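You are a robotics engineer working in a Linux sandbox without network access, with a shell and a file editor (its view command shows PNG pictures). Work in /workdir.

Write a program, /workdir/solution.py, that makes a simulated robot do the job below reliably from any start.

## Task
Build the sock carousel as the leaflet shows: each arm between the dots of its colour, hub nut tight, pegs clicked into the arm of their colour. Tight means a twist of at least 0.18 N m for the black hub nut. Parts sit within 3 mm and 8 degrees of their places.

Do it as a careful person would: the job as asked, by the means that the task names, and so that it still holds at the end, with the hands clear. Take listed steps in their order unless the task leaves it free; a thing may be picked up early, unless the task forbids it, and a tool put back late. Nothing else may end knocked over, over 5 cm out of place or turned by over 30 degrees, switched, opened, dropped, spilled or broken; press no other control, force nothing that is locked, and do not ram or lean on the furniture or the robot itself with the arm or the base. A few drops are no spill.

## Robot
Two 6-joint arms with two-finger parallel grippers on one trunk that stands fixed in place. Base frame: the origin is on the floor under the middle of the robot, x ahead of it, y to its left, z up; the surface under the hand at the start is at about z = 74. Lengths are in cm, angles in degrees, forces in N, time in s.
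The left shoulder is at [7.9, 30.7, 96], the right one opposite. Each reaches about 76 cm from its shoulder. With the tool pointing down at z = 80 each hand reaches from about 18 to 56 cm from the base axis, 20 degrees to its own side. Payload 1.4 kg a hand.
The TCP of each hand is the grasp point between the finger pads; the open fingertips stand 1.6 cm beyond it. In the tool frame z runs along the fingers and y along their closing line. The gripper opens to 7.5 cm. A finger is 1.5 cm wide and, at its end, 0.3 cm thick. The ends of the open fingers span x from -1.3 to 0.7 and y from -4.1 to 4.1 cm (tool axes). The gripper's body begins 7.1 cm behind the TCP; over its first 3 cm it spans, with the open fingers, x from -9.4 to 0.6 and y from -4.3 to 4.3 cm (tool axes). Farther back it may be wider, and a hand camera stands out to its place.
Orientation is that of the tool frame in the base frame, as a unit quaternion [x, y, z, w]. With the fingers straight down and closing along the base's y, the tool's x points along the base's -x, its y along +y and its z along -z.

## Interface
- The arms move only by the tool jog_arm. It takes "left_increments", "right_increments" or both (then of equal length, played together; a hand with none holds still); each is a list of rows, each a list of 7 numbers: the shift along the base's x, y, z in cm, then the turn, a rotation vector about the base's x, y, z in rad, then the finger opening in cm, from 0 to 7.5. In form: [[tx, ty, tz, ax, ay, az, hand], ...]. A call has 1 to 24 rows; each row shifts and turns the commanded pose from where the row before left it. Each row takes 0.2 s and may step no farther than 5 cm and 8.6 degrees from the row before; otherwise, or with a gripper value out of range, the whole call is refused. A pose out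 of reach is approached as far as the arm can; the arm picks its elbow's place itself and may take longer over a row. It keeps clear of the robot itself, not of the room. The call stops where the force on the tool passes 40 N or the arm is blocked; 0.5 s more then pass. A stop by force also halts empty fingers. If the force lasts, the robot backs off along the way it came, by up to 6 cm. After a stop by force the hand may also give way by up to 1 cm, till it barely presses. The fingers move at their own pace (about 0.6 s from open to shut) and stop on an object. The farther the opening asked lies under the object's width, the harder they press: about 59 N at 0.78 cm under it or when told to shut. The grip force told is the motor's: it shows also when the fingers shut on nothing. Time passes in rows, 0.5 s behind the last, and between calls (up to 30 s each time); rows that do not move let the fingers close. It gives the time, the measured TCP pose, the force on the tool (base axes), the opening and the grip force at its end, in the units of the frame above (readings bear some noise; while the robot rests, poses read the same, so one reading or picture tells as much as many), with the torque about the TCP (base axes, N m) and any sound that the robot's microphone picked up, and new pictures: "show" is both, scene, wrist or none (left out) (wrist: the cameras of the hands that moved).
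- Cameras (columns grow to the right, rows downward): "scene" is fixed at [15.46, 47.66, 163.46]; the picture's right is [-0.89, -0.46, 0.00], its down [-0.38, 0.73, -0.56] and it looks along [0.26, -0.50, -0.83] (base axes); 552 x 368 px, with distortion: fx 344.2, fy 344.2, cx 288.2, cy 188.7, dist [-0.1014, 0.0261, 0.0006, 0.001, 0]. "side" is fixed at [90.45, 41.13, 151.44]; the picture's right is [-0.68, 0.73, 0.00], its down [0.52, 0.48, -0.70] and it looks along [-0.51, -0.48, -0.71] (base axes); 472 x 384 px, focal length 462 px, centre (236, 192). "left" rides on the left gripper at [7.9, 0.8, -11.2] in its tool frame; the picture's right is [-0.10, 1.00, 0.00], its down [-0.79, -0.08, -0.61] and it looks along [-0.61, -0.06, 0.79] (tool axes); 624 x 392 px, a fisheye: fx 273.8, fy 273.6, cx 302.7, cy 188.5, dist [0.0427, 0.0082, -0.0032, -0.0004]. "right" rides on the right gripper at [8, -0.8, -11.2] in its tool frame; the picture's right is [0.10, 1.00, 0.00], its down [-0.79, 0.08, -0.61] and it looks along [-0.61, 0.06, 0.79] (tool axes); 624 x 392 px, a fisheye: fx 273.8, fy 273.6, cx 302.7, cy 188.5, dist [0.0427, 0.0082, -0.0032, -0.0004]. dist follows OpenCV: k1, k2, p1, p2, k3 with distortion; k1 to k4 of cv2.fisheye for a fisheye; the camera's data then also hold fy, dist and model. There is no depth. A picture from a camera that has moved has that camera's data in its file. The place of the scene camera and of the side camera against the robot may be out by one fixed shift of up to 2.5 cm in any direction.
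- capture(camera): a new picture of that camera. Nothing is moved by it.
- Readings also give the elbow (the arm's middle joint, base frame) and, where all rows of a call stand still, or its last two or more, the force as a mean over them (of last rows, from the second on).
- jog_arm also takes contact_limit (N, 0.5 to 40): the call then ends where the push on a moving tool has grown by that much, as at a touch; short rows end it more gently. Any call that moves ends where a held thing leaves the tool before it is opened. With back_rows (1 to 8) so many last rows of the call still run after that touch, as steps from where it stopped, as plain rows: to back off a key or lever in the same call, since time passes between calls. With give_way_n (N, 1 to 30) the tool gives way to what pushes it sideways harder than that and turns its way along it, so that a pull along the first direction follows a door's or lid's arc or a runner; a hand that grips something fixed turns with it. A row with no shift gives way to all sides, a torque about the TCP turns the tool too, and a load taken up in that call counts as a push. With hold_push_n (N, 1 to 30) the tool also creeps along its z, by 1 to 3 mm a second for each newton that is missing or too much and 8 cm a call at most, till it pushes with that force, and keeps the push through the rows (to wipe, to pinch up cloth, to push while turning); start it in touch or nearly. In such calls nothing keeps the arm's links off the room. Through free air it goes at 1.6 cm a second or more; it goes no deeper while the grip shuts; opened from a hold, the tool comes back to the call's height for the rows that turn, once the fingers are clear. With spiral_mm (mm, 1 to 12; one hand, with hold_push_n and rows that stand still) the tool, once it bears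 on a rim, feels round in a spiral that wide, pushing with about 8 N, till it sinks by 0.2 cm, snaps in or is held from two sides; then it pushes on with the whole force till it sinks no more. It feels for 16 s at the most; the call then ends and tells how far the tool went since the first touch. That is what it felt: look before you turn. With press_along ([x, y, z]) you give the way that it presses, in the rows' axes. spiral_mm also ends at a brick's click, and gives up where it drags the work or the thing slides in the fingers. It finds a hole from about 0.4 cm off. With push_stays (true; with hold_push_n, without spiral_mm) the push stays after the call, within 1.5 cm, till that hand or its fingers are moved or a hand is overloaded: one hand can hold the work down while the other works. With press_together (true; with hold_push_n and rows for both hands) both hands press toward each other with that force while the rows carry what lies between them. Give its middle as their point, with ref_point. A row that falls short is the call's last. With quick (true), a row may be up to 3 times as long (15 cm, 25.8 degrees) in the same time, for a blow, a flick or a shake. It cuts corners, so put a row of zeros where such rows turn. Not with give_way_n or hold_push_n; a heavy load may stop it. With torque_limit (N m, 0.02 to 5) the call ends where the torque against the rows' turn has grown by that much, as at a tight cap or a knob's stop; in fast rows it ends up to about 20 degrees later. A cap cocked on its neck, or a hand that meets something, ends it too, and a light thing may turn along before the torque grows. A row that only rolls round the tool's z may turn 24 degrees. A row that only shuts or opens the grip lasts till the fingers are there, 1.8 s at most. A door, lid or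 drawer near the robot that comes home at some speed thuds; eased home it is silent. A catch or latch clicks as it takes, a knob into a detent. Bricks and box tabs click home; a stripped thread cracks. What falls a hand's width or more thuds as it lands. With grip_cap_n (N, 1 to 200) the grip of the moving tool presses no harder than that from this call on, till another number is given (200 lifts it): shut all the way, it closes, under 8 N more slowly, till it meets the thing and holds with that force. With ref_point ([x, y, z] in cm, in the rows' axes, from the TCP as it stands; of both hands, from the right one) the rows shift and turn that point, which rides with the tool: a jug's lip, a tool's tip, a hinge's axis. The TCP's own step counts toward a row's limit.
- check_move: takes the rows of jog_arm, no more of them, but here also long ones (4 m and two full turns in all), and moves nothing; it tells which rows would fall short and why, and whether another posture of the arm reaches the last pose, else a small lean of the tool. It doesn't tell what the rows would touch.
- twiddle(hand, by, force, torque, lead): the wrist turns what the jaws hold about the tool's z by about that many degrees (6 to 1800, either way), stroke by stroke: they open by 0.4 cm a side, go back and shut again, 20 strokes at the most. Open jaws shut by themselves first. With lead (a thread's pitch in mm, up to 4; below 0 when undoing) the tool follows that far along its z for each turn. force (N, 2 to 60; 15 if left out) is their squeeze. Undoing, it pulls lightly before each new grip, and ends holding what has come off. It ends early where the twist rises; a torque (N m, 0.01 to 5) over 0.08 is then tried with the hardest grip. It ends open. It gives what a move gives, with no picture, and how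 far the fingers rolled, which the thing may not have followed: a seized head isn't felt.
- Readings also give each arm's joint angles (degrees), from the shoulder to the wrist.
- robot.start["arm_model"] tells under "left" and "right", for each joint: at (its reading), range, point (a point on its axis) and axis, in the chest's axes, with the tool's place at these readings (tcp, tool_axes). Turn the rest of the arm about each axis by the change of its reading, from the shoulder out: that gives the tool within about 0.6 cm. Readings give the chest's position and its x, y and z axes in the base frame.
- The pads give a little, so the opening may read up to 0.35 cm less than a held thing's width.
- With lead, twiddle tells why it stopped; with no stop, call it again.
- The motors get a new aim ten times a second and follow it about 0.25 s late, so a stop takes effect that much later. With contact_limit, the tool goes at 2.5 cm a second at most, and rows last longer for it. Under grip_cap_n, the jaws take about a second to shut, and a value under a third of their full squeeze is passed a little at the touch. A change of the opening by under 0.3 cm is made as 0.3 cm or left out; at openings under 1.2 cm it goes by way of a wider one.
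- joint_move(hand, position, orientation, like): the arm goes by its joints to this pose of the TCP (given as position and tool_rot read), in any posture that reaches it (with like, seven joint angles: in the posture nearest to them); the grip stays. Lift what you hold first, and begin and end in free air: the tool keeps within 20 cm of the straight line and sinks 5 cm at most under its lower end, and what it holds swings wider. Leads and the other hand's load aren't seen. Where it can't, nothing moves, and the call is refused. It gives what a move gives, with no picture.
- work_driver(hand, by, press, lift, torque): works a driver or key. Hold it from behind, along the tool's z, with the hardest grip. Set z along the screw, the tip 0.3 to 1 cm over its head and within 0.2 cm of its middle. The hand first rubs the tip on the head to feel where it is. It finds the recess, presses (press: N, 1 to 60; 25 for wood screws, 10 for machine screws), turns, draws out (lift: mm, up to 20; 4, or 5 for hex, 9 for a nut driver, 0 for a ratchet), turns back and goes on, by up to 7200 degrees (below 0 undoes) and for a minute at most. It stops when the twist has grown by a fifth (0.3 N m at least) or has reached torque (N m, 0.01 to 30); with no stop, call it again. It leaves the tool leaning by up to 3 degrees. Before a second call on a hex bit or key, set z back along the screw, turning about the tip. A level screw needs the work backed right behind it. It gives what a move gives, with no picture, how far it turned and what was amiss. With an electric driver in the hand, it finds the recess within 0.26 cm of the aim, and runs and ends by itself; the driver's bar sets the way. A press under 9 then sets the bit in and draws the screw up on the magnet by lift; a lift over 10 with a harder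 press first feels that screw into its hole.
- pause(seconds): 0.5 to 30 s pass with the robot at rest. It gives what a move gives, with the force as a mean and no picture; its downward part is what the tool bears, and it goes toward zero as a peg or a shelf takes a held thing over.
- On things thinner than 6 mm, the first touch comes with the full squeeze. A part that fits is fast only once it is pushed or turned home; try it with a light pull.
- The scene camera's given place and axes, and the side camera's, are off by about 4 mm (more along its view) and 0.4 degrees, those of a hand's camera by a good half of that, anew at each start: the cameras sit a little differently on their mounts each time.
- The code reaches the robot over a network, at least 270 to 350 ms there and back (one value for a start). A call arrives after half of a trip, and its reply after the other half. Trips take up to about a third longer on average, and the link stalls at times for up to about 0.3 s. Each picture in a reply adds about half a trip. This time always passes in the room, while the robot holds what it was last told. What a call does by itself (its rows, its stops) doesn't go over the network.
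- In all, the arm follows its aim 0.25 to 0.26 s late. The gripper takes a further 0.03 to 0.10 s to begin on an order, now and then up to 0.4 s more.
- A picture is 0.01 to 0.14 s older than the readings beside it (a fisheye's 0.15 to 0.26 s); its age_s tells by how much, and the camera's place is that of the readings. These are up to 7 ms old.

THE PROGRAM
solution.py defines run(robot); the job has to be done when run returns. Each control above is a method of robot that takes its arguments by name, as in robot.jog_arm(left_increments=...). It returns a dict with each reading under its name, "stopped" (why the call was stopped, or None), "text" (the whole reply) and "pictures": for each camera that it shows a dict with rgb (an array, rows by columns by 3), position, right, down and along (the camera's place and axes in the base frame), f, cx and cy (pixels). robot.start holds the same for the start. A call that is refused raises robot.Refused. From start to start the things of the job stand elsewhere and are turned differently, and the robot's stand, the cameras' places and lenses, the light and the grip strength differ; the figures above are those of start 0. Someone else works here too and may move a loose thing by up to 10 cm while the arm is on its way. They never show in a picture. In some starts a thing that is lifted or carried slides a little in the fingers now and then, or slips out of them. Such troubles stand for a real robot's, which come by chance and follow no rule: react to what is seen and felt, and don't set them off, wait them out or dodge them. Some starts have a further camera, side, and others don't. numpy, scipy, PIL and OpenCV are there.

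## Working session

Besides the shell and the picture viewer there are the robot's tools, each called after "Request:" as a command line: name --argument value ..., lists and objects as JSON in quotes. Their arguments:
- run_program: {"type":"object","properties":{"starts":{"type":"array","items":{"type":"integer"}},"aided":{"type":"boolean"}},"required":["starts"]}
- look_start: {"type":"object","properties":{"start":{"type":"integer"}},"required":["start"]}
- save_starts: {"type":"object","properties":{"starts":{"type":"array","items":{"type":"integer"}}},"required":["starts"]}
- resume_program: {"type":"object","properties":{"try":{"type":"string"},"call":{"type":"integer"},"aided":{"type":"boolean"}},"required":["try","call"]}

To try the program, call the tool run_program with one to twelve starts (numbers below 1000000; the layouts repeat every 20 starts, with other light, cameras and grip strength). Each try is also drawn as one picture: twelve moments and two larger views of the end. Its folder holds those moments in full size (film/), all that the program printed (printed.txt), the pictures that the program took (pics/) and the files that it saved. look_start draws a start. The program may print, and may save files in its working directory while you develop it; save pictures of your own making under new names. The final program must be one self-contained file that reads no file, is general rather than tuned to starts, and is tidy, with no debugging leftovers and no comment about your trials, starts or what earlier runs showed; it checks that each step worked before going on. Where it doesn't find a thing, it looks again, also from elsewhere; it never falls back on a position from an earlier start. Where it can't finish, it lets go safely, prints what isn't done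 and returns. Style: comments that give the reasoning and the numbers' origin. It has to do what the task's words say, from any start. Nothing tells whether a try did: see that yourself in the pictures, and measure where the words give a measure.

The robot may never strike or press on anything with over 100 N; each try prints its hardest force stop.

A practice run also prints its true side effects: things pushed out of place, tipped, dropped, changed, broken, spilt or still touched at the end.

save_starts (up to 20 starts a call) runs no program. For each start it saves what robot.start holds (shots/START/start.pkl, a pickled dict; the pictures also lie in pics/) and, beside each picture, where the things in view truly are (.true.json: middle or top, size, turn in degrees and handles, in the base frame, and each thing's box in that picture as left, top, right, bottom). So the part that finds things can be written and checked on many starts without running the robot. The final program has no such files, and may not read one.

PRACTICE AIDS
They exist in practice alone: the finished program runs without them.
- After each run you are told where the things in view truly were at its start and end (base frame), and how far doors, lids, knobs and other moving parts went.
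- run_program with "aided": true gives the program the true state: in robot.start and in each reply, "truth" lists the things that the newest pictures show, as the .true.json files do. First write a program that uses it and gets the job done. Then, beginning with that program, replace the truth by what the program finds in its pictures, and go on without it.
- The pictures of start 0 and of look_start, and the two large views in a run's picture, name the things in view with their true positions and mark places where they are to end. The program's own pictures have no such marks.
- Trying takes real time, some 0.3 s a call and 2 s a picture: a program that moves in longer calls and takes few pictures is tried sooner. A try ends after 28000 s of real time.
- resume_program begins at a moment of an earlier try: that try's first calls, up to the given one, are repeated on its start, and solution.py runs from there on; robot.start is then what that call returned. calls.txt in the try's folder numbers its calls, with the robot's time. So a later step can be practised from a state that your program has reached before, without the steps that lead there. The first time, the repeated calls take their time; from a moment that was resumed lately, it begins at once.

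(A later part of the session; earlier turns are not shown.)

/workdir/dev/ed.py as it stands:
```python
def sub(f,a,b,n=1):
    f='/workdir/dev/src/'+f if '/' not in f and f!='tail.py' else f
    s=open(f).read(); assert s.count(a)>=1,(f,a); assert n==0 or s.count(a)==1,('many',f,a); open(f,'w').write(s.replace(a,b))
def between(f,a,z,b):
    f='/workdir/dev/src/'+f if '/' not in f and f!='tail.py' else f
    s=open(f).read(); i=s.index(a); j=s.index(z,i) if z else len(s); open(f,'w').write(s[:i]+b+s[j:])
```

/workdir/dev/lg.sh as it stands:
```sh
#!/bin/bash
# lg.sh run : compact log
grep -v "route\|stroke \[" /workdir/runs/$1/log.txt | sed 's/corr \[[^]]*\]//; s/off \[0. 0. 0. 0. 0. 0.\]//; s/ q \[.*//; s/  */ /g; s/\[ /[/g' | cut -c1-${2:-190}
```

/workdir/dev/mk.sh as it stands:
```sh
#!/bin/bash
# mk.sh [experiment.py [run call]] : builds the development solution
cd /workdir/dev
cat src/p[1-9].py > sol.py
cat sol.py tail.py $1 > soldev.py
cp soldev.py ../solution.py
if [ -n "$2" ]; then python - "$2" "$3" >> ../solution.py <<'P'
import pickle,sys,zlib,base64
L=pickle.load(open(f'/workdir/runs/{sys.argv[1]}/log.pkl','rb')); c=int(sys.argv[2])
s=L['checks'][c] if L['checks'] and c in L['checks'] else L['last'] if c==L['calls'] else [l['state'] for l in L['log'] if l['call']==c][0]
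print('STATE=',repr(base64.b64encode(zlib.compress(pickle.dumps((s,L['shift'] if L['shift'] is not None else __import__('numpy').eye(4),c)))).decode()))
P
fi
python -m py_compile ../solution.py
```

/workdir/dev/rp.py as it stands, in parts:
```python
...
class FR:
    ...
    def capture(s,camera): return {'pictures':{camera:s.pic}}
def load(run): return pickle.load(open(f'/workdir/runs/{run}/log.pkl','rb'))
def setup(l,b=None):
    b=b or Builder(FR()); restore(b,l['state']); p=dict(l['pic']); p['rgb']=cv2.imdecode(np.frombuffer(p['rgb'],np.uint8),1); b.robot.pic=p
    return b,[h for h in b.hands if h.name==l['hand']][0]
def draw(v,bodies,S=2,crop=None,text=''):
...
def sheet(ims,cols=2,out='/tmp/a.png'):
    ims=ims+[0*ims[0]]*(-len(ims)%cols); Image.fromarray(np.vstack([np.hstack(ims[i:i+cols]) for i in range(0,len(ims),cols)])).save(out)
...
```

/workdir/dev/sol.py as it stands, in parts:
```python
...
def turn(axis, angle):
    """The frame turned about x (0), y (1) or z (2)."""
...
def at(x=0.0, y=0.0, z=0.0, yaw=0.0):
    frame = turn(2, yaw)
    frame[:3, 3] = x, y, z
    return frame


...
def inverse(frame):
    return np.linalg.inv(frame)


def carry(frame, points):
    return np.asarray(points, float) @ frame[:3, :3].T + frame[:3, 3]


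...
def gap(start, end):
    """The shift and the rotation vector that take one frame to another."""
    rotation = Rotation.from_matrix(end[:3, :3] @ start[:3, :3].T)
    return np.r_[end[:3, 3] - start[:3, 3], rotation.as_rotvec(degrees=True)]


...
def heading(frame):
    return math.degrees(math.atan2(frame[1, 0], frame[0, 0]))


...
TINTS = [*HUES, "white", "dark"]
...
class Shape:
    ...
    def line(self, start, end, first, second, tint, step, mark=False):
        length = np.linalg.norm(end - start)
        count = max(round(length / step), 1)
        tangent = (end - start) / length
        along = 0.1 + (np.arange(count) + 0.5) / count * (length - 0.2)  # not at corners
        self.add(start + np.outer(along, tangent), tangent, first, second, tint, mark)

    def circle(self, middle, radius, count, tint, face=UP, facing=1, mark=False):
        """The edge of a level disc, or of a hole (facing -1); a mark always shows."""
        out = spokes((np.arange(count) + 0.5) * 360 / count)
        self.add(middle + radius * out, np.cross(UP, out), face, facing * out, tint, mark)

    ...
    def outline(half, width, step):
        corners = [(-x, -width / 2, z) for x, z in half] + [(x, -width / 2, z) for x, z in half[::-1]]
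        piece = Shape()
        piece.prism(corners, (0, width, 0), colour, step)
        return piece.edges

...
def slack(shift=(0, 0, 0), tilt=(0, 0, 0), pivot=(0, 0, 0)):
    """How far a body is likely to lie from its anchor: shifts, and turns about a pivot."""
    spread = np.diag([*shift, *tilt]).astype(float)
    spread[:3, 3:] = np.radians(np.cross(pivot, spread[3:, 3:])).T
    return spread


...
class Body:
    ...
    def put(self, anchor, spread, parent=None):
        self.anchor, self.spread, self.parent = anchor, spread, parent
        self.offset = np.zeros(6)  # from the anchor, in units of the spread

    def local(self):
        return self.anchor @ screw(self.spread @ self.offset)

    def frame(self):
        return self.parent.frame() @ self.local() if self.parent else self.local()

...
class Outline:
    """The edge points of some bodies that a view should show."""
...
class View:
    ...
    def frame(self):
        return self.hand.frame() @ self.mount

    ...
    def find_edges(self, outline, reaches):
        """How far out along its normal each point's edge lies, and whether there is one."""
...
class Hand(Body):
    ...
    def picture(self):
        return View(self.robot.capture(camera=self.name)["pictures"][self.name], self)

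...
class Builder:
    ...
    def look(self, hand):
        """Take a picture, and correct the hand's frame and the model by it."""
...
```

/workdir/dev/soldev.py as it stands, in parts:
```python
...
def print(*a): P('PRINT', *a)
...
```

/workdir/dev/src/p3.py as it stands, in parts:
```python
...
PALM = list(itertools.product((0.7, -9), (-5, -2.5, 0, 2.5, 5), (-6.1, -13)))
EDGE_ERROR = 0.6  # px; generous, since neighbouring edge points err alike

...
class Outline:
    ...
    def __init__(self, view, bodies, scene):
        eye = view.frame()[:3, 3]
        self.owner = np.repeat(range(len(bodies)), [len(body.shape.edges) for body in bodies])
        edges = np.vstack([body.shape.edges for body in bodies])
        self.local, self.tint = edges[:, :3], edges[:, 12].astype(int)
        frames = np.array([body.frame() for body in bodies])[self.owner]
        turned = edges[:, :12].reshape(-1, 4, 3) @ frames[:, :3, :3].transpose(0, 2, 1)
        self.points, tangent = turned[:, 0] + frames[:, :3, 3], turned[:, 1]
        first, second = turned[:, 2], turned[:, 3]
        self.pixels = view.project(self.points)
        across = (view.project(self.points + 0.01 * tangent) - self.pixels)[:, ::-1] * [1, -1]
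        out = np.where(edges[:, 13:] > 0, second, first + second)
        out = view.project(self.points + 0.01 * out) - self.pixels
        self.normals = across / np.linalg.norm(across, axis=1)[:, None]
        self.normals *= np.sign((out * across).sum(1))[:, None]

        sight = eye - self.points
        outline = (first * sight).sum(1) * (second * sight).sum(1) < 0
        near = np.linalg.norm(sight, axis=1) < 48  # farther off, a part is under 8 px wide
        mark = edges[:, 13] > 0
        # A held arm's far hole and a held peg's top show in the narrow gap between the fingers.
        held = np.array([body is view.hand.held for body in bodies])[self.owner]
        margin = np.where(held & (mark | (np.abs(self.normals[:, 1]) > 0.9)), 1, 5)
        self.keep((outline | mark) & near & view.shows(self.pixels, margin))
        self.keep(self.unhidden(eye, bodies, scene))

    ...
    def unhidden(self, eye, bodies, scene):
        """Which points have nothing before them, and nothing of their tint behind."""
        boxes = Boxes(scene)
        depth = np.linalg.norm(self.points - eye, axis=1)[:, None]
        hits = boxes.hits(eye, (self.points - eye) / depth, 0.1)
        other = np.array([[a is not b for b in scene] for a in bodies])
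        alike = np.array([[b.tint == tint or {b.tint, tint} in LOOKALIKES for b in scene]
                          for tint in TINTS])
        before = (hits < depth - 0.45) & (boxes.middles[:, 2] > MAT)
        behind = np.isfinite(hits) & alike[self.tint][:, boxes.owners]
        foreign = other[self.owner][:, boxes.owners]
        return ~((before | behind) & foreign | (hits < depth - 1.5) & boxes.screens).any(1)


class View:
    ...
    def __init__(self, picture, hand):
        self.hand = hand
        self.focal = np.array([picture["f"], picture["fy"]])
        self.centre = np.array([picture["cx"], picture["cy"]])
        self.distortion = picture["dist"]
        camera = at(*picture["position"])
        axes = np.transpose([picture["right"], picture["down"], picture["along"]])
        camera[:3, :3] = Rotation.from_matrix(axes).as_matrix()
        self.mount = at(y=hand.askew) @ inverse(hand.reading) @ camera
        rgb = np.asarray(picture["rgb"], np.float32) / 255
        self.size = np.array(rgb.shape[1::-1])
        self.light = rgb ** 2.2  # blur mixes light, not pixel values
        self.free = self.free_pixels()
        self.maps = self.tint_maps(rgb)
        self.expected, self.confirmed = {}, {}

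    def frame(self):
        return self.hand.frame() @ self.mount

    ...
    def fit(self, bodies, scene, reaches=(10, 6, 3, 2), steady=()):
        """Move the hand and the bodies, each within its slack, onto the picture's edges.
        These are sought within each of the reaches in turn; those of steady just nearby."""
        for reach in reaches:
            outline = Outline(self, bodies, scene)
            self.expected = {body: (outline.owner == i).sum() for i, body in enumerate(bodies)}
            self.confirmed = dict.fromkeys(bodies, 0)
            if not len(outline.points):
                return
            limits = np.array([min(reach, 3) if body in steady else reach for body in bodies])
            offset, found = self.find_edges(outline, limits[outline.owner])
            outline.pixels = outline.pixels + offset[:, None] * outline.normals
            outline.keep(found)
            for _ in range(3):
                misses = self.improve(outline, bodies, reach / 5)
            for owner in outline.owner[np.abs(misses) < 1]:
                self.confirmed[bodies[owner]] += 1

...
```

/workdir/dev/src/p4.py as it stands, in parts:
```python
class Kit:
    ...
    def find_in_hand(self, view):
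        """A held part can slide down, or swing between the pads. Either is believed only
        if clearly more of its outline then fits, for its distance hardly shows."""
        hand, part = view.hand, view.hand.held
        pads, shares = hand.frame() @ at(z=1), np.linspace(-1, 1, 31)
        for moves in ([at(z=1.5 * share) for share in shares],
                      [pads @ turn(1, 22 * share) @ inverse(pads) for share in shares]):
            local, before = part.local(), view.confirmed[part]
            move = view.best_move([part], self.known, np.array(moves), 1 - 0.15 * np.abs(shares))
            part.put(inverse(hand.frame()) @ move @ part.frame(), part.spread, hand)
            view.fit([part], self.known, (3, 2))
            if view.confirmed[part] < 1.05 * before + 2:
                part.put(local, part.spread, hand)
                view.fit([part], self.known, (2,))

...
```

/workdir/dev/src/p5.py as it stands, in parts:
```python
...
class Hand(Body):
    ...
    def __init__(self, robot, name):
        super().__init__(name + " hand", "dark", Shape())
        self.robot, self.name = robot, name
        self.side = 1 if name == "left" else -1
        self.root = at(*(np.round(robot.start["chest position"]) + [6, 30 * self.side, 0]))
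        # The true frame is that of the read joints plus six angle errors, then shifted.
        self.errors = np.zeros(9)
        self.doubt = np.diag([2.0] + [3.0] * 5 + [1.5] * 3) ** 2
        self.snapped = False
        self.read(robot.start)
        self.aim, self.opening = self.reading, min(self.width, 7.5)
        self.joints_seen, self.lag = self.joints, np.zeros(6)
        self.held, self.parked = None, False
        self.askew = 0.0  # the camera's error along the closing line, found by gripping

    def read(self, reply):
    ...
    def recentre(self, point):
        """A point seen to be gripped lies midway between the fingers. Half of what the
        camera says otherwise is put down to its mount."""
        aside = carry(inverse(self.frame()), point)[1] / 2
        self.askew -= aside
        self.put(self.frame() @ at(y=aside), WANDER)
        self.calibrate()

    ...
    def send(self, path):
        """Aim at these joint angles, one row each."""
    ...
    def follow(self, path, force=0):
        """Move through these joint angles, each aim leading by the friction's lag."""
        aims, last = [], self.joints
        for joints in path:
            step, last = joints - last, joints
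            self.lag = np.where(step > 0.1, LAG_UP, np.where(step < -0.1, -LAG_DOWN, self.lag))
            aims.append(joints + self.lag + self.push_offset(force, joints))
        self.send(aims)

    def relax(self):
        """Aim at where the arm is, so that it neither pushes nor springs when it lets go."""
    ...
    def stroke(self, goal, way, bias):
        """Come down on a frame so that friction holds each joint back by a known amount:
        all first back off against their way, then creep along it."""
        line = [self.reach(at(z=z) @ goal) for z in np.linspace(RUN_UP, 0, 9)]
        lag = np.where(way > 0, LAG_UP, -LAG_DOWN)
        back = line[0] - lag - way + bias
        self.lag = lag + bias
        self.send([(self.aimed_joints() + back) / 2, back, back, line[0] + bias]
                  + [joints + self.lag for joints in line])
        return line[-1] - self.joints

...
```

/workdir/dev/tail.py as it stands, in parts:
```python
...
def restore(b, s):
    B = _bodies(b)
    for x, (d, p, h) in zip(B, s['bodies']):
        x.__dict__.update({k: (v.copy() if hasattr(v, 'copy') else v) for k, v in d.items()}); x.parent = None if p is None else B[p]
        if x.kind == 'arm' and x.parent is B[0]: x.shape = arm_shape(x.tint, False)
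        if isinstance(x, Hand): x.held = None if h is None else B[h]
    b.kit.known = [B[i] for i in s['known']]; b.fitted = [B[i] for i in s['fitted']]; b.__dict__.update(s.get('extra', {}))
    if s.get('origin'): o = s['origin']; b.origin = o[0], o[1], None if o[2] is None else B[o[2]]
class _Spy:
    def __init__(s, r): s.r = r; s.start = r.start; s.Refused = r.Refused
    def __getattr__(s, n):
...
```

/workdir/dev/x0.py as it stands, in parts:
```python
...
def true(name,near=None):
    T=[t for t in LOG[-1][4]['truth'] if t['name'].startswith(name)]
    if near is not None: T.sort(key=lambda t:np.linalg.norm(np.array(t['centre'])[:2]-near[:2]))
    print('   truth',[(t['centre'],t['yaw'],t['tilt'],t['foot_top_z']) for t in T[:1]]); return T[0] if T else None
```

```bash
cd /workdir/dev; ./lg.sh 025_start5 230 | sed 's/wheel \[[^]]*\]//; s/off \[[^]]*\]//; s/true \[[^]]*\]//'
```

```text
[157 0.0] ==== STEP yellow peg True
[157 0.0] pick right yellow peg lean 35 [4.07 42.8 89.46 9.95 -2.01 -3.14]
[160 316.2] look1 r sup 0.92  0.1 22/34 yellow peg 35/38   yaw 0.0 tilt 0 est-true [-0.01 0.01 -0. ] -1.5
[162 320.2] look2 r sup 0.92  0.1 17/21 yellow peg 32/34   yaw 0.0 tilt 0 est-true [-0.02 -0.01 -0. ] -0.0
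[162 320.2] settled [-0.1 -0.08 0.71 -0.44 0.24 -1.98]
[164 326.3] width 1.1
[165 326.3] look3 r sup 0.89  0.1 3/7 yellow peg 3/4  yaw -2.0 tilt 1 est-true [-0.02 0.04 0. ] 0.2
[168 333.4] look4 r sup 1.00  -0.1 None/None yellow peg 19/19   yaw 45.0 tilt 1 est-true [-0.41 -0.16 -0.04] -0.5
[170 337.6] look5 r sup 0.78  -0.2 None/None yellow peg 14/18   yaw 45.0 tilt 2 est-true [-0.12 0.11 0.07] 0.0 foot [0.16 0.21 1.38]
[172 341.6] look6 r sup 0.69  -0.1 None/None yellow peg 11/16   yaw 45.0 tilt 2 est-true [-0.13 0.07 0. ] -0.3 foot [-0.09 -0.01 0.51]
[172 341.6] settled [0.08 -0. -0.09 0.35 -0.01 -0.24]
[174 344.4] look7 r sup 0.86  -0.1 None/None yellow peg 12/14   yaw 45.0 tilt 1 est-true [-0.03 0.07 0.01] -0.5 foot [-0.24 0.03 -0.18]
[177 350.0] TEXT ['heard: snap']
[178 351.6] pressed True calls 6 height 1.51 [0.11 0.17 -1.48 0.31 -0.27 0.33]
[180 354.0] width 3.19
[182 355.6] look8 r sup 0.88  -0.2 110/116 yellow peg 30/34   yaw 45.0 tilt 1 est-true [-0.01 0.2 -0.01] -1.9
[182 355.6] ==== STEP green peg True
[182 355.6] pick right green peg lean 35 [16.32 47.38 80.57 15.44 -8.81 -13.25]
[184 360.2] look9 r sup 0.95  -0.1 47/57 green peg 40/40   yaw 0.0 tilt 0 est-true [-0.03 -0.02 -0. ] 0.2
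[186 364.3] look10 r sup 0.96  -0.0 49/52 green peg 37/38   yaw 0.0 tilt 0 est-true [0.03 -0.01 -0. ] -1.8
[188 368.5] look11 r sup 0.91  -0.1 40/55 green peg 30/32   yaw 0.0 tilt 0 est-true [-0.04 -0.01 -0. ] 0.1
[188 368.5] settled [0.04 0.21 0.05 -0.25 0.64 -1.64]
[190 374.3] width 1.1
[191 374.3] look12 r sup 0.87  0.2 39/59 green peg 0/4  yaw -2.0 tilt 1 est-true [-0.04 0.03 -0. ] 0.7
[194 381.5] in_hand 10 -> 16 17 [-0.13 -0.01 -0.12 0.16 -0.48 0.04]
[194 381.5] look13 r sup 0.94  -0.1 None/None green peg 16/17   yaw 45.0 tilt 2 est-true [-0.33 -0.28 0.1 ] -0.1
[196 385.6] in_hand 10 -> 17 17 [0.16 -0.02 0. 0.15 1.55 0.14]
[196 385.6] look14 r sup 1.00  -0.1 None/None green peg 17/17   yaw 45.0 tilt 2 est-true [-0.03 0.03 0.07] -0.1 foot [0.04 0.27 1.18]
[198 389.7] look15 r sup 0.93  -0.2 None/None green peg 14/15   yaw 45.0 tilt 0 est-true [-0.12 0.04 -0.03] 0.2 foot [-0.07 -0.05 0.48]
[198 389.7] settled [0.02 0.05 -0.12 0.27 -0.23 -0.07]
[200 392.3] look16 r sup 1.00  -0.2 None/None green peg 15/15   yaw 45.0 tilt 1 est-true [-0. 0.04 0.1 ] 0.0 foot [-0.12 -0.08 -0.09]
[202 396.2] TEXT ['heard: snap']
[203 397.8] pressed True calls 5 height 1.48 [0.09 0.08 -1.44 0.55 -0.52 0.39]
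[205 400.2] width 3.19
[207 401.9] look17 r sup 0.88  -0.5 82/104 green peg 35/38   yaw 46.0 tilt 1 est-true [-0.04 0.05 -0.01] -2.3
[207 401.9] ==== STEP orange peg True
[207 401.9] pick left orange peg lean 30 [0.12 37.72 96.79 16.94 -1.98 0.08]
[211 416.4] look18 l sup 0.93  -0.6 63/75 orange peg 14/14   yaw 0.0 tilt 0 est-true [-0. 0.01 -0. ] 0.3
[213 420.4] look19 l sup 0.92  -0.6 68/82 orange peg 21/21   yaw 0.0 tilt 0 est-true [-0.02 0.01 -0. ] 0.8
[215 424.5] look20 l sup 0.92  -0.6 66/79 orange peg 23/23   yaw 0.0 tilt 0 est-true [-0.01 -0.01 -0. ] 0.9
[215 424.5] settled [0.03 -0.07 0.11 -0.13 0.03 -0.16]
[217 430.2] width 1.1
[218 430.2] look21 l sup 0.88  -0.5 61/74 orange peg 9/9  yaw 2.0 tilt 0 est-true [-0.01 0.13 0. ] -1.1
[221 437.5] look22 l sup 0.92  -0.3 None/None orange peg 12/13   yaw -30.0 tilt 1 est-true [-0.46 0.26 0.02] 0.2
[223 441.5] in_hand 7 -> 12 12 [0.07 0. 0.11 -0.11 0.13 0.06]
[223 441.5] look23 l sup 1.00  -0.3 None/None orange peg 12/12   yaw -31.0 tilt 1 est-true [-0.16 0.05 -0.05] 0.1 foot [0.03 0.34 1.26]
[227 452.6] look24 l sup 0.82  -0.3 None/None orange peg 9/11   yaw -30.0 tilt 0 est-true [-0.19 0.08 0.04] -0.2 foot [0.06 -0.08 0.65]
[227 452.6] settled [-0.01 0.08 0.05 0.18 0.01 0.01]
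[229 455.4] look25 l sup 1.00  -0.3 None/None orange peg 11/11   yaw -30.0 tilt 1 est-true [-0.08 0.04 0.01] -0.2 foot [-0.19 -0.07 -0.18]
[231 459.3] TEXT ['heard: snap']
[232 460.9] pressed True calls 5 height 1.65 [0.19 -0.07 -1.61 -0.32 -0.44 0.23]
[234 463.4] width 3.19
[236 465.0] look26 l sup 0.93  -0.2 102/106 orange peg 23/25   yaw -30.0 tilt 0 est-true [-0.07 0.04 -0.01] 2.3
[236 465.0] ==== STEP red peg True
[236 465.0] pick left red peg lean 25 [-5.68 55.83 62.18 38.56 0.54 5.34]
[238 469.4] look27 l sup 0.94  -0.1 59/62 red peg 44/44   yaw 0.0 tilt 0 est-true [-0.03 0. -0. ] 1.1
[240 473.5] look28 l sup 0.96  -0.3 58/60 red peg 44/44   yaw 0.0 tilt 0 est-true [-0.03 -0. -0. ] 1.8
[240 473.5] settled [-0.18 -0.08 0.85 -0.14 0.59 -0.85]
[242 479.7] width 1.14
[243 479.7] look29 l sup 0.93  -0.5 51/64 red peg 4/4  yaw 2.0 tilt 1 est-true [-0.03 0.12 0. ] -0.9
[246 486.9] in_hand 12 -> 15 15 [-0.49 -0.03 0.11 -0.06 -6.06 0. ]
[246 486.9] look30 l sup 1.00  -0.2 None/None red peg 15/15   yaw -29.0 tilt 2 est-true [-0.38 0.29 -0.05] -1.1
[248 491.1] look31 l sup 0.69  -0.2 None/None red peg 9/13   yaw -30.0 tilt 6 est-true [0.05 -0.06 0.13] -0.8 foot [-0.34 0.26 1.54]
[252 502.1] in_hand 8 -> 11 11 [0.08 0.01 0.25 -0.18 -0.22 -0.02]
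[252 502.1] look32 l sup 1.00  -0.2 None/None red peg 11/11   yaw -30.0 tilt 5 est-true [-0.06 0.07 -0.19] 0.0 foot [-0.01 0.13 0.32]
[256 513.1] look33 l sup 0.92  -0.2 None/None red peg 11/12   yaw -30.0 tilt 5 est-true [-0. 0.01 -0.14] -0.2 foot [-0.01 -0.12 0.77]
[256 513.1] settled [0.11 0.03 0.17 -0.47 -0.09 -0.14]
[258 516.1] look34 l sup 0.91  -0.1 None/None red peg 10/11   yaw -30.0 tilt 5 est-true [-0.03 -0.04 -0.2 ] -0.0 foot [-0.22 -0.34 -0.48]
[260 520.0] TEXT ['heard: snap']
[261 521.8] pressed True calls 5 height 1.77 [0.14 -0.2 -1.86 -0.41 -0.26 0.32]
[263 524.6] width 3.19
[265 526.4] look35 l sup 0.92  -0.2 94/97 red peg 38/38   yaw -30.0 tilt 4 est-true [-0.05 -0.02 -0.01] 2.2
[265 526.4] ==== STEP purple peg True
[265 526.4] pick left purple peg lean 25 [5.81 55.25 63.34 38.04 -4.53 -5.24]
[267 531.4] look36 l sup 0.95  -0.4 43/49 purple peg 44/44  
[269 535.5] look37 l sup 0.94  -0.4 28/35 purple peg 43/43  
[269 535.5] settled [-0.03 -0.07 0.84 -0.43 0.22 -0.42]
[271 541.6] width 1.1
[272 541.6] look38 l sup 0.96  -0.4 8/14 purple peg 4/4 
[275 549.4] look39 l sup 0.79  -0.2 None/None purple peg 15/19  
[277 553.6] in_hand 11 -> 14 19 [0.13 0.01 0.22 -0.24 0.35 -0.07]
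[277 553.6] look40 l sup 0.74  -0.2 None/None purple peg 14/19  foot [-0.34 0. 1.04]
[280 561.3] in_hand 12 -> 14 18 [0.09 0. 0.18 -0.14 0.01 0.02]
[280 561.3] look41 l sup 0.78  -0.2 None/None purple peg 14/18  foot [-0.03 0.02 0.41]
[280 561.3] settled [-0.04 -0.02 -0.19 -0.07 -0.18 -0.06]
[282 563.9] look42 l sup 0.78  -0.2 None/None purple peg 14/18  foot [0.02 0.13 -0.19]
[284 567.8] TEXT ['heard: snap']
[285 569.4] pressed True calls 5 height 1.41 [0.14 -0.11 -1.53 -0.24 -0.23 0.12]
[287 572.3] width 3.19
[289 573.9] look43 l sup 0.93  -0.0 111/115 purple peg 36/41  
[289 573.9] ==== STEP blue peg True
[289 573.9] pick left blue peg lean 15 [-6.09 50.46 70.49 45.68 -0.61 6.11]
[291 577.9] look44 l sup 0.91  -0.2 102/106 blue peg 48/48   yaw 0.0 tilt 0 est-true [-0.04 0.01 -0. ] 0.4
[293 582.0] look45 l sup 0.93  -0.3 93/98 blue peg 44/44   yaw 0.0 tilt 0 est-true [-0.03 0.02 -0. ] 1.5
[293 582.0] settled [-0.03 -0.05 0.77 -0.32 0.6 -1.29]
[295 588.1] width 1.1
[296 588.1] look46 l sup 0.92  -0.3 81/91 blue peg 10/10  yaw 1.0 tilt 0 est-true [-0.03 0.12 -0. ] -0.7
[299 594.9] look47 l sup 0.80  -0.0 None/None blue peg 8/10   yaw -30.0 tilt 2 est-true [-0.31 0.25 0.12] -0.0
[301 599.0] look48 l sup 1.00  -0.0 None/None blue peg 10/10   yaw -31.0 tilt 0 est-true [-0.11 0.09 0.09] 0.4 foot [-0.18 0.45 1.1 ]
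[304 606.7] look49 l sup 1.00  -0.1 None/None blue peg 10/10   yaw -30.0 tilt 0 est-true [-0.08 0.03 0.02] 0.0 foot [-0.01 0.04 0.63]
[304 606.7] settled [-0.06 -0.02 0.03 -0.08 -0.34 0.1 ]
[306 609.4] look50 l sup 1.00  -0.0 None/None blue peg 10/10   yaw -30.0 tilt 0 est-true [-0.03 0. 0.03] 0.0 foot [0.08 0.05 -0.16]
[309 615.0] TEXT ['heard: snap']
[310 616.6] pressed True calls 6 height 1.63 [0.04 0.05 -1.61 -0.05 -0.16 0.02]
[312 619.5] width 3.19
[314 621.1] look51 l sup 0.94  -0.1 161/169 blue peg 28/30   yaw -30.0 tilt 0 est-true [-0.04 0.05 -0.01] 1.6
[315 627.5] cpu 14.008825395 pics 51
```

```bash
cd /workdir/dev; cat > hv.py <<'E'
from rp import *
run=sys.argv[1]; ns=list(map(int,sys.argv[2].split(','))); S=int(sys.argv[3]) if len(sys.argv)>3 else 3
D=load(run); ims=[]
for l in D['log']:
    if l['n'] in ns:
        b,h=setup(l); peg=h.held; l0=peg.frame() if peg.parent is None else peg.local()
        v=h.picture(); o0=Outline(v,[peg],b.kit.known)
        try: v=b.look(h)
        except Trouble: pass
        c=(270,40,345,235) if h.name=='right' else (262,40,337,235)
        im=draw(v,[],S,None,'')
        o=Outline(v,[peg],b.kit.known); off,f=v.find_edges(o,np.full(len(o.points),2))
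        for p in o0.pixels: cv2.circle(im,tuple(np.round((p+.5)*S-.5).astype(int)),0,(255,255,0),-1)
        for p,e,k in zip(o.pixels,off,f): cv2.circle(im,tuple(np.round((p+.5)*S-.5).astype(int)),1,(0,255,255) if k and abs(e)<1 else (255,0,255),-1)
        im=im[c[1]*S:c[3]*S,c[0]*S:c[2]*S].copy(); cv2.putText(im,str(l['n']),(4,14),0,.5,(255,255,0),1); ims.append(im)
        print(l['n'],v.confirmed[peg],v.expected[peg],gap(l0,peg.local()))
sheet(ims,min(len(ims),8))
E
python hv.py 025_start5 12,13,14,29,30,31,32,40 3
```

```text
12 0 4 [0. 0. 0. 0. 0. 0.]
13 16 17 [-0.26 -0.06 -0.18  0.38 -1.26 -0.04]
14 17 17 [0.25 0.01 0.08 0.13 1.88 0.18]
29 4 4 [0. 0. 0. 0. 0. 0.]
30 15 15 [-0.49 -0.16  0.09  0.17 -5.95 -0.1 ]
31 9 13 [ 0.05 -0.01 -0.02  0.01  0.6  -0.04]
32 11 11 [ 0.08  0.    0.21 -0.15  0.   -0.04]
40 14 19 [ 0.14 -0.05  0.22 -0.22  0.46 -0.16]
```

View /tmp/a.png

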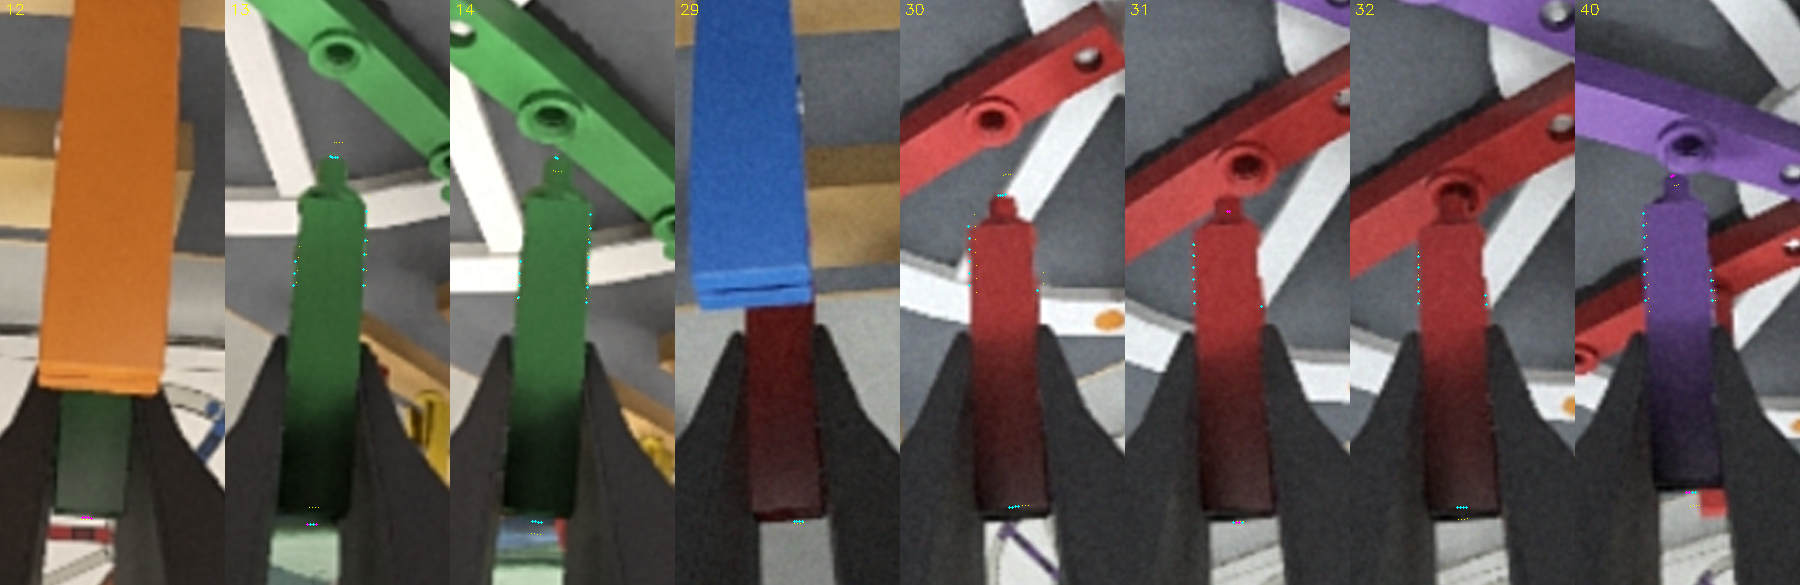

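```bash
cd /workdir/dev; cat > t4.py <<'E'
from rp import *
D=load('025_start5')
for l in D['log']:
    if l['n'] in (28,29,30,31,32,33,34,35):
        b,h=setup(l); peg=[p for p in b.kit.pegs if p.tint=='red'][1]
        def tilt(F): return np.round(np.degrees((turn(2,-heading(F))@F)[:2,2]),1)
        l0=inverse(h.frame())@peg.frame(); h0=h.frame()
        if l['n']==35: peg.put(peg.anchor,slack((.04,.04,0),(8,8,4)),peg.parent)
        v=b.look(h)
        T=[t for t in l['truth'] if t['name'].startswith('red swi')]
        c=carry(D['shift']@peg.frame(),[0,0,3.6]); t=min(T,key=lambda t:np.linalg.norm(c-t['centre']))
        l1=inverse(h.frame())@peg.frame()
        print(l['n'],'old-local tilt',tilt(h.frame()@l0),'new',tilt(peg.frame()),'true',t['tilt'],t['foot_top_z'],'corr',gap(h0,h.frame()),'local',l0[:3,3],np.degrees(np.arctan2(l0[0,2],-l0[2,2])).round(1),'->',l1[:3,3],np.degrees(np.arctan2(l1[0,2],-l1[2,2])).round(1), 'askew',round(h.askew,2))
E
python t4.py; python rp.py 025_start5 29,30 1.4 2
```

```text
28 old-local tilt [0.1 0. ] new [-0.2 -0. ] true 0 [75.1, 82.3] corr [-0.03 -0.05  0.03  0.    0.19 -0.07] local [3.84 0.06 9.76] -24.6 -> [3.8  0.11 9.81] -24.4 askew 0.0
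29 old-local tilt [-0.3 -0.1] new [-0.2 -0.1] true 1 [75.1, 82.3] corr [-0.    0.02  0.03  0.05 -0.11 -0.03] local [ 1.86 -0.    5.32] -24.7 -> [ 1.88 -0.02  5.35] -24.8 askew 0.0
30 old-local tilt [ 2. -1.] new [-3.9 -0.8] true 2 [80.6, 87.8] corr [ 0.19  0.5  -0.31  0.98 -0.31  0.76] local [ 1.88 -0.02  5.35] -24.8 -> [ 1.39 -0.18  5.44] -18.8 askew 0.0
31 old-local tilt [0.1 0.3] new [0.7 0.3] true 6 [78.5, 85.9] corr [-0.03 -0.35  0.13 -0.46 -0.18 -0.45] local [ 1.39 -0.18  5.44] -18.8 -> [ 1.43 -0.2   5.42] -19.4 askew 0.0
32 old-local tilt [-0.2  0.1] new [-0.2 -0.1] true 5 [77.6, 84.9] corr [-0.01  0.02 -0.07  0.07  0.12 -0.05] local [ 1.43 -0.2   5.42] -19.4 -> [ 1.51 -0.19  5.62] -19.4 askew 0.0
33 old-local tilt [-0.5 -0.1] new [-0.3  0.4] true 5 [78.0, 85.4] corr [ 0.03  0.    0.01 -0.06 -0.05  0.03] local [ 1.51 -0.19  5.62] -19.4 -> [ 1.52 -0.24  5.6 ] -19.6 askew 0.0
34 old-local tilt [-0.8  0.7] new [-1.1  0.6] true 5 [76.8, 84.1] corr [-0.02  0.01  0.04 -0.03 -0.    0.02] local [ 1.52 -0.24  5.6 ] -19.6 -> [ 1.51 -0.23  5.65] -19.3 askew 0.0
35 old-local tilt [-0.  -0.2] new [ 3.2 -0.2] true 4 [76.2, 83.5] corr [ 0.15  0.09 -0.09  0.14 -0.09  0.31] local [ 2.88 -0.06  9.98] -19.0 -> [ 2.92 -0.26  9.88] -22.2 askew 0.0
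```

```bash
cd /workdir/dev; cat > t4.py <<'E'
from rp import *
D=load('025_start5'); M={}
for l in D['log'][:36]:
    b,h=setup(l); h.askew=0; v=h.picture(); M.setdefault(h.name,[]).append((l['n'],l['where'][-2],v.mount,h.reading,l['pic']['age_s']))
for k,m in M.items():
    ref=at(*np.median([x[2][:3,3] for x in m],0)); ref[:3,:3]=Rotation.from_matrix([x[2][:3,:3] for x in m]).mean().as_matrix()
    for n,w,F,R,a in m: print(k,n,w,a,gap(R,R@F@inverse(ref)))
print(FR.start['pictures'].keys())
E
python t4.py; grep -n "capture" /workdir/dev/*.py | grep -v "^/workdir/dev/sol" | head -5
```

```text
right 1 settle 0.25 [-0.03  0.01  0.01  0.01  0.02 -0.06]
right 2 settle 0.252 [-0.03 -0.   -0.    0.03  0.01  0.03]
right 3 pick 0.243 [-0.    0.01  0.01 -0.05 -0.09  0.11]
right 4 settle 0.259 [ 0.17  0.16  0.13  0.4  -0.55 -0.  ]
right 5 settle 0.248 [ 0.04  0.01  0.05 -0.01 -0.11 -0.04]
right 6 settle 0.247 [ 0.02  0.02 -0.   -0.05  0.01 -0.06]
right 7 press 0.249 [-0.03 -0.01  0.01 -0.05  0.04  0.07]
right 8 fit_peg 0.257 [-0.22 -0.16 -0.04 -0.41  0.56  0.01]
right 9 settle 0.261 [ 0.01  0.    0.01  0.02  0.   -0.02]
right 10 settle 0.246 [ 0.03  0.03  0.02  0.02 -0.12  0.  ]
right 11 settle 0.248 [ 0.03 -0.01  0.01  0.04 -0.06  0.07]
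right 12 pick 0.233 [-0.03  0.02  0.01 -0.06  0.07 -0.05]
right 13 settle 0.236 [ 0.2   0.22  0.12  0.49 -0.44  0.04]
right 14 settle 0.248 [ 0.01  0.02  0.01  0.1  -0.07  0.03]
right 15 settle 0.26 [ 0.03  0.02 -0.   -0.01  0.02 -0.03]
right 16 press 0.252 [-0.05  0.   -0.01 -0.09  0.03  0.07]
right 17 fit_peg 0.251 [-0.24 -0.17 -0.1  -0.52  0.59 -0.15]
left 18 settle 0.196 [ 0.24  0.01  0.06  0.02 -0.5   0.05]
left 19 settle 0.185 [ 0.02  0.01  0.01 -0.04  0.02 -0.05]
left 20 settle 0.188 [ 0.04 -0.02  0.    0.03  0.03  0.05]
left 21 pick 0.169 [-0.03 -0.01 -0.01 -0.05  0.15  0.01]
left 22 settle 0.198 [ 0.21 -0.13  0.09 -0.34 -0.47  0.01]
left 23 settle 0.194 [ 0.    0.03 -0.02  0.03  0.06  0.07]
left 24 settle 0.193 [ 0.08 -0.01  0.02 -0.07 -0.13 -0.03]
left 25 press 0.184 [-0.04  0.02  0.01  0.03  0.11 -0.01]
left 26 fit_peg 0.196 [-0.23  0.16 -0.12  0.43  0.63 -0.02]
left 27 settle 0.181 [-0.06 -0.03 -0.02  0.11  0.28  0.07]
left 28 settle 0.2 [ 0.01  0.02 -0.02 -0.07 -0.   -0.03]
left 29 pick 0.19 [-0.06  0.   -0.02  0.01  0.17 -0.06]
left 30 settle 0.196 [ 0.29 -0.23  0.06 -0.41 -0.71 -0.01]
left 31 settle 0.191 [ 0.01 -0.01 -0.04  0.02 -0.03  0.01]
left 32 settle 0.2 [ 0.04 -0.03  0.   -0.08 -0.1   0.06]
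left 33 settle 0.169 [ 0.01 -0.03  0.01 -0.05  0.11 -0.01]
left 34 press 0.173 [-0.02 -0.   -0.    0.08 -0.02  0.04]
left 35 fit_peg 0.182 [-0.16  0.06 -0.05  0.28  0.36 -0.1 ]
left 36 settle 0.173 [-0.04  0.01 -0.04 -0.07  0.06 -0.07]
dict_keys(['scene', 'right', 'left', 'side'])
/workdir/dev/base0.py:31:        d=s.r.capture(camera=s.n); LOG.append((tag,s.n,s.p.copy(),s.R.copy(),d)); return d
/workdir/dev/rp.py:10:    def capture(s,camera): return {'pictures':{camera:s.pic}}
/workdir/dev/tail.py:32:            if x and n != 'capture': P('  TEXT', x)
/workdir/dev/tail.py:33:            if n == 'capture':
/workdir/dev/x0.py:49:        d=s.r.capture(camera=s.n); LOG.append((tag,s.n,s.p.copy(),s.R.copy(),d,s.w,s.dl.copy(),{h.n:(h.p.copy(),h.R.copy(),h.dl.copy(),h.w) for h in HANDS})); return d
```

```bash
cd /workdir/dev; python - <<'E'
import pickle,glob
for f in sorted(glob.glob('/workdir/runs/0[01]*/*.pkl'))[:40]:
    try:
        L=pickle.load(open(f,'rb'))
        if isinstance(L,list) and isinstance(L[0],tuple):
            d=[x for x in L[0] if isinstance(x,dict) and 'pictures' in x][0]; print(f,list(d.keys()), d['text'][:300]); break
    except Exception as e: pass
E
```

```text
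/workdir/runs/002_start0/log.pkl ['stopped', 'text', 'taken', 'truth', 'pictures'] taken
```

```bash
cd /workdir/dev; cat > e1.py <<'E'
from ed import *
sub('p3.py','''        camera = at(*picture["position"])
        axes = np.transpose([picture["right"], picture["down"], picture["along"]])
        camera[:3, :3] = Rotation.from_matrix(axes).as_matrix()
        self.mount = at(y=hand.askew) @ inverse(hand.reading) @ camera
''','')
sub('p3.py','return self.hand.frame() @ self.mount','return self.hand.frame() @ self.hand.mount')
sub('p3.py','''            self.expected = {body: (outline.owner == i).sum() for i, body in enumerate(bodies)}
            self.confirmed = dict.fromkeys(bodies, 0)
''','''            for i, body in enumerate(bodies):
                self.expected[body], self.confirmed[body] = (outline.owner == i).sum(), 0
''')
sub('p3.py','''        margin = np.where(held & (mark''','''        self.tint[held & (self.local[:, 2] > SHADED)] = TINTS.index("dark")
        margin = np.where(held & (mark''')
sub('p3.py','''EDGE_ERROR =''','''SHADED = 6.3  # from this height up, a held peg is black in the gripper's shadow
EDGE_ERROR =''')
sub('p5.py','''        self.askew = 0.0  # the camera's error along the closing line, found by gripping
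''','''        picture = robot.start["pictures"][name]
        camera = at(*picture["position"])
        axes = np.transpose([picture["right"], picture["down"], picture["along"]])
        camera[:3, :3] = Rotation.from_matrix(axes).as_matrix()
        self.mount = inverse(self.reading) @ camera
''')
sub('p5.py','        self.askew -= aside\n','        self.mount = at(y=-aside) @ self.mount\n')
sub('p5.py','''        self.send(aims)

    def relax''','''        self.send(aims + 2 * aims[-1:])  # it takes that long to come to rest

    def relax''')
sub('p5.py','''                  + [joints + self.lag for joints in line])''','''                  + [joints + self.lag for joints in line + line[-1:]])''')
sub('tail.py',"""s.start = r.start; s.Refused = r.Refused""","""s.Refused = r.Refused; s.start = r.start if len(r.start.get('pictures') or {}) > 2 else dict(r.start, pictures={h: r.capture(camera=h)['pictures'][h] for h in ('left', 'right')})""")
sub('/workdir/dev/rp.py',"""    b=b or Builder(FR()); restore(b,l['state']);""","""    b=b or Builder(FR()); restore(b,l['state']);""")
E
python e1.py; ./mk.sh; python - <<'E'
from rp import *
for s in (0,1,2,5,9):
    FR.start=pickle.load(open(f'/workdir/shots/{s}/start.pkl','rb')); b=Builder(FR()); print([ (h.mount[:3,3],h.mount[:3,2]) for h in b.hands])
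E
python hv.py 025_start5 4,13,14,22,30,39,40,47 3
```

```text
[(array([  7.94,  -0.71, -11.16]), array([-0.61,  0.06,  0.79])), (array([  8.  ,   0.97, -11.31]), array([-0.61, -0.06,  0.79]))]
[(array([  7.97,  -0.69, -11.16]), array([-0.61,  0.06,  0.79])), (array([  8.  ,   0.92, -11.31]), array([-0.61, -0.06,  0.79]))]
[(array([  7.94,  -0.68, -11.15]), array([-0.61,  0.06,  0.79])), (array([  8.02,   0.93, -11.26]), array([-0.61, -0.06,  0.79]))]
[(array([  7.96,  -0.7 , -11.14]), array([-0.61,  0.06,  0.79])), (array([  8.  ,   0.92, -11.31]), array([-0.61, -0.06,  0.79]))]
[(array([  7.93,  -0.73, -11.15]), array([-0.61,  0.06,  0.79])), (array([  8.01,   0.93, -11.3 ]), array([-0.61, -0.06,  0.79]))]
4 21 21 [ 0.04  0.01 -0.02  0.35  0.51  0.19]
13 17 19 [ 0.01 -0.04 -0.03  0.46  0.27 -0.01]
14 15 19 [0.2  0.02 0.05 0.08 1.6  0.17]
22 13 15 [ 0.03 -0.1  -0.01 -0.43  0.28 -0.08]
30 15 16 [ 0.02 -0.12 -0.05  0.08  0.43 -0.16]
39 20 20 [ 0.17 -0.17  0.21  0.05  0.59 -0.21]
40 16 20 [ 0.09 -0.03  0.21 -0.02 -0.24 -0.23]
47 8 10 [ 0.01 -0.11 -0.    0.14  0.07 -0.05]
```

```bash
cd /workdir/dev; cat > t4.py <<'E'
from rp import *
for run in ('025_start5','016_start9','016_start4'):
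  D=load(run); M={}
  FR.start=pickle.load(open(f'/workdir/shots/{run.split("start")[1]}/start.pkl','rb'))
  for l in D['log']:
    b,h=setup(l); p=l['pic']; c=at(*p['position']); c[:3,:3]=Rotation.from_matrix(np.transpose([p["right"], p["down"], p["along"]])).as_matrix()
    if l['where'][-2]=='pick': M.setdefault(h.name,[]).append(inverse(h.reading)@c)
  for h in b.hands:
    m=M[h.name]; ref=at(*np.median([x[:3,3] for x in m],0)); ref[:3,:3]=Rotation.from_matrix([x[:3,:3] for x in m]).mean().as_matrix()
    print(run,h.name,ref[:3,3],h.mount[:3,3],gap(ref,h.mount))
print(FR.start['pictures']['left']['position'],FR.start['pictures']['left']['along'],FR.start['left_position'],FR.start['left_tool_rot'],p['position'],p['along'])
E
python t4.py
```

```text
025_start5 right [  7.95  -0.7  -11.13] [  7.96  -0.7  -11.14] [ 0.01 -0.01 -0.    0.01  0.03  0.05]
025_start5 left [  8.03   0.92 -11.29] [  8.     0.92 -11.31] [-0.02 -0.   -0.02 -0.08  0.07  0.04]Traceback (most recent call last):
  File "/workdir/dev/t4.py", line 9, in <module>
    m=M[h.name]; ref=at(*np.median([x[:3,3] for x in m],0)); ref[:3,:3]=Rotation.from_matrix([x[:3,:3] for x in m]).mean().as_matrix()
      ~^^^^^^^^
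KeyError: 'right'
```

View /tmp/a.png

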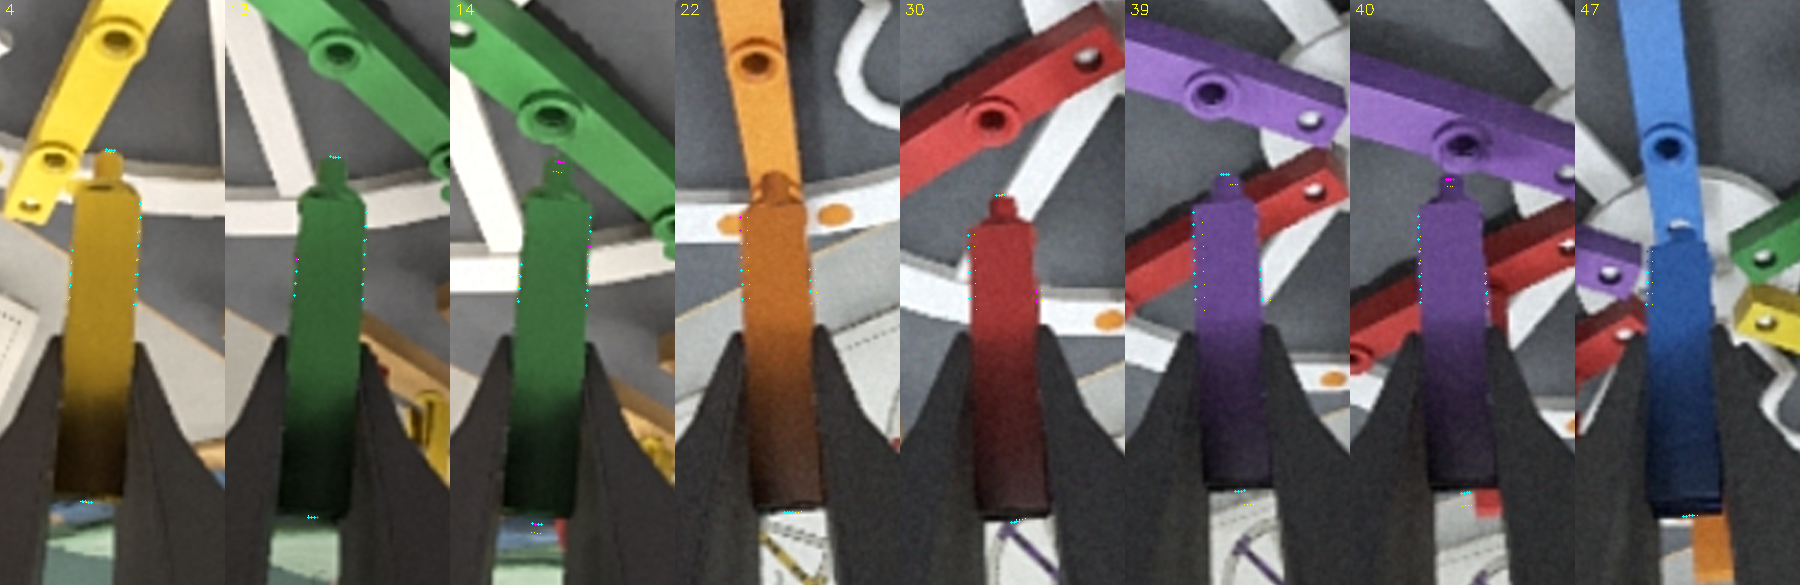

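```bash
cd /workdir/dev; python - <<'E'
from ed import *
sub('p4.py','1 - 0.15 * np.abs(shares)','1 - 0.3 * np.abs(shares)')
sub('p3.py','/ depth, 0.1)','/ depth, 0.15)')
E
./mk.sh
```

```text
(no output)
```

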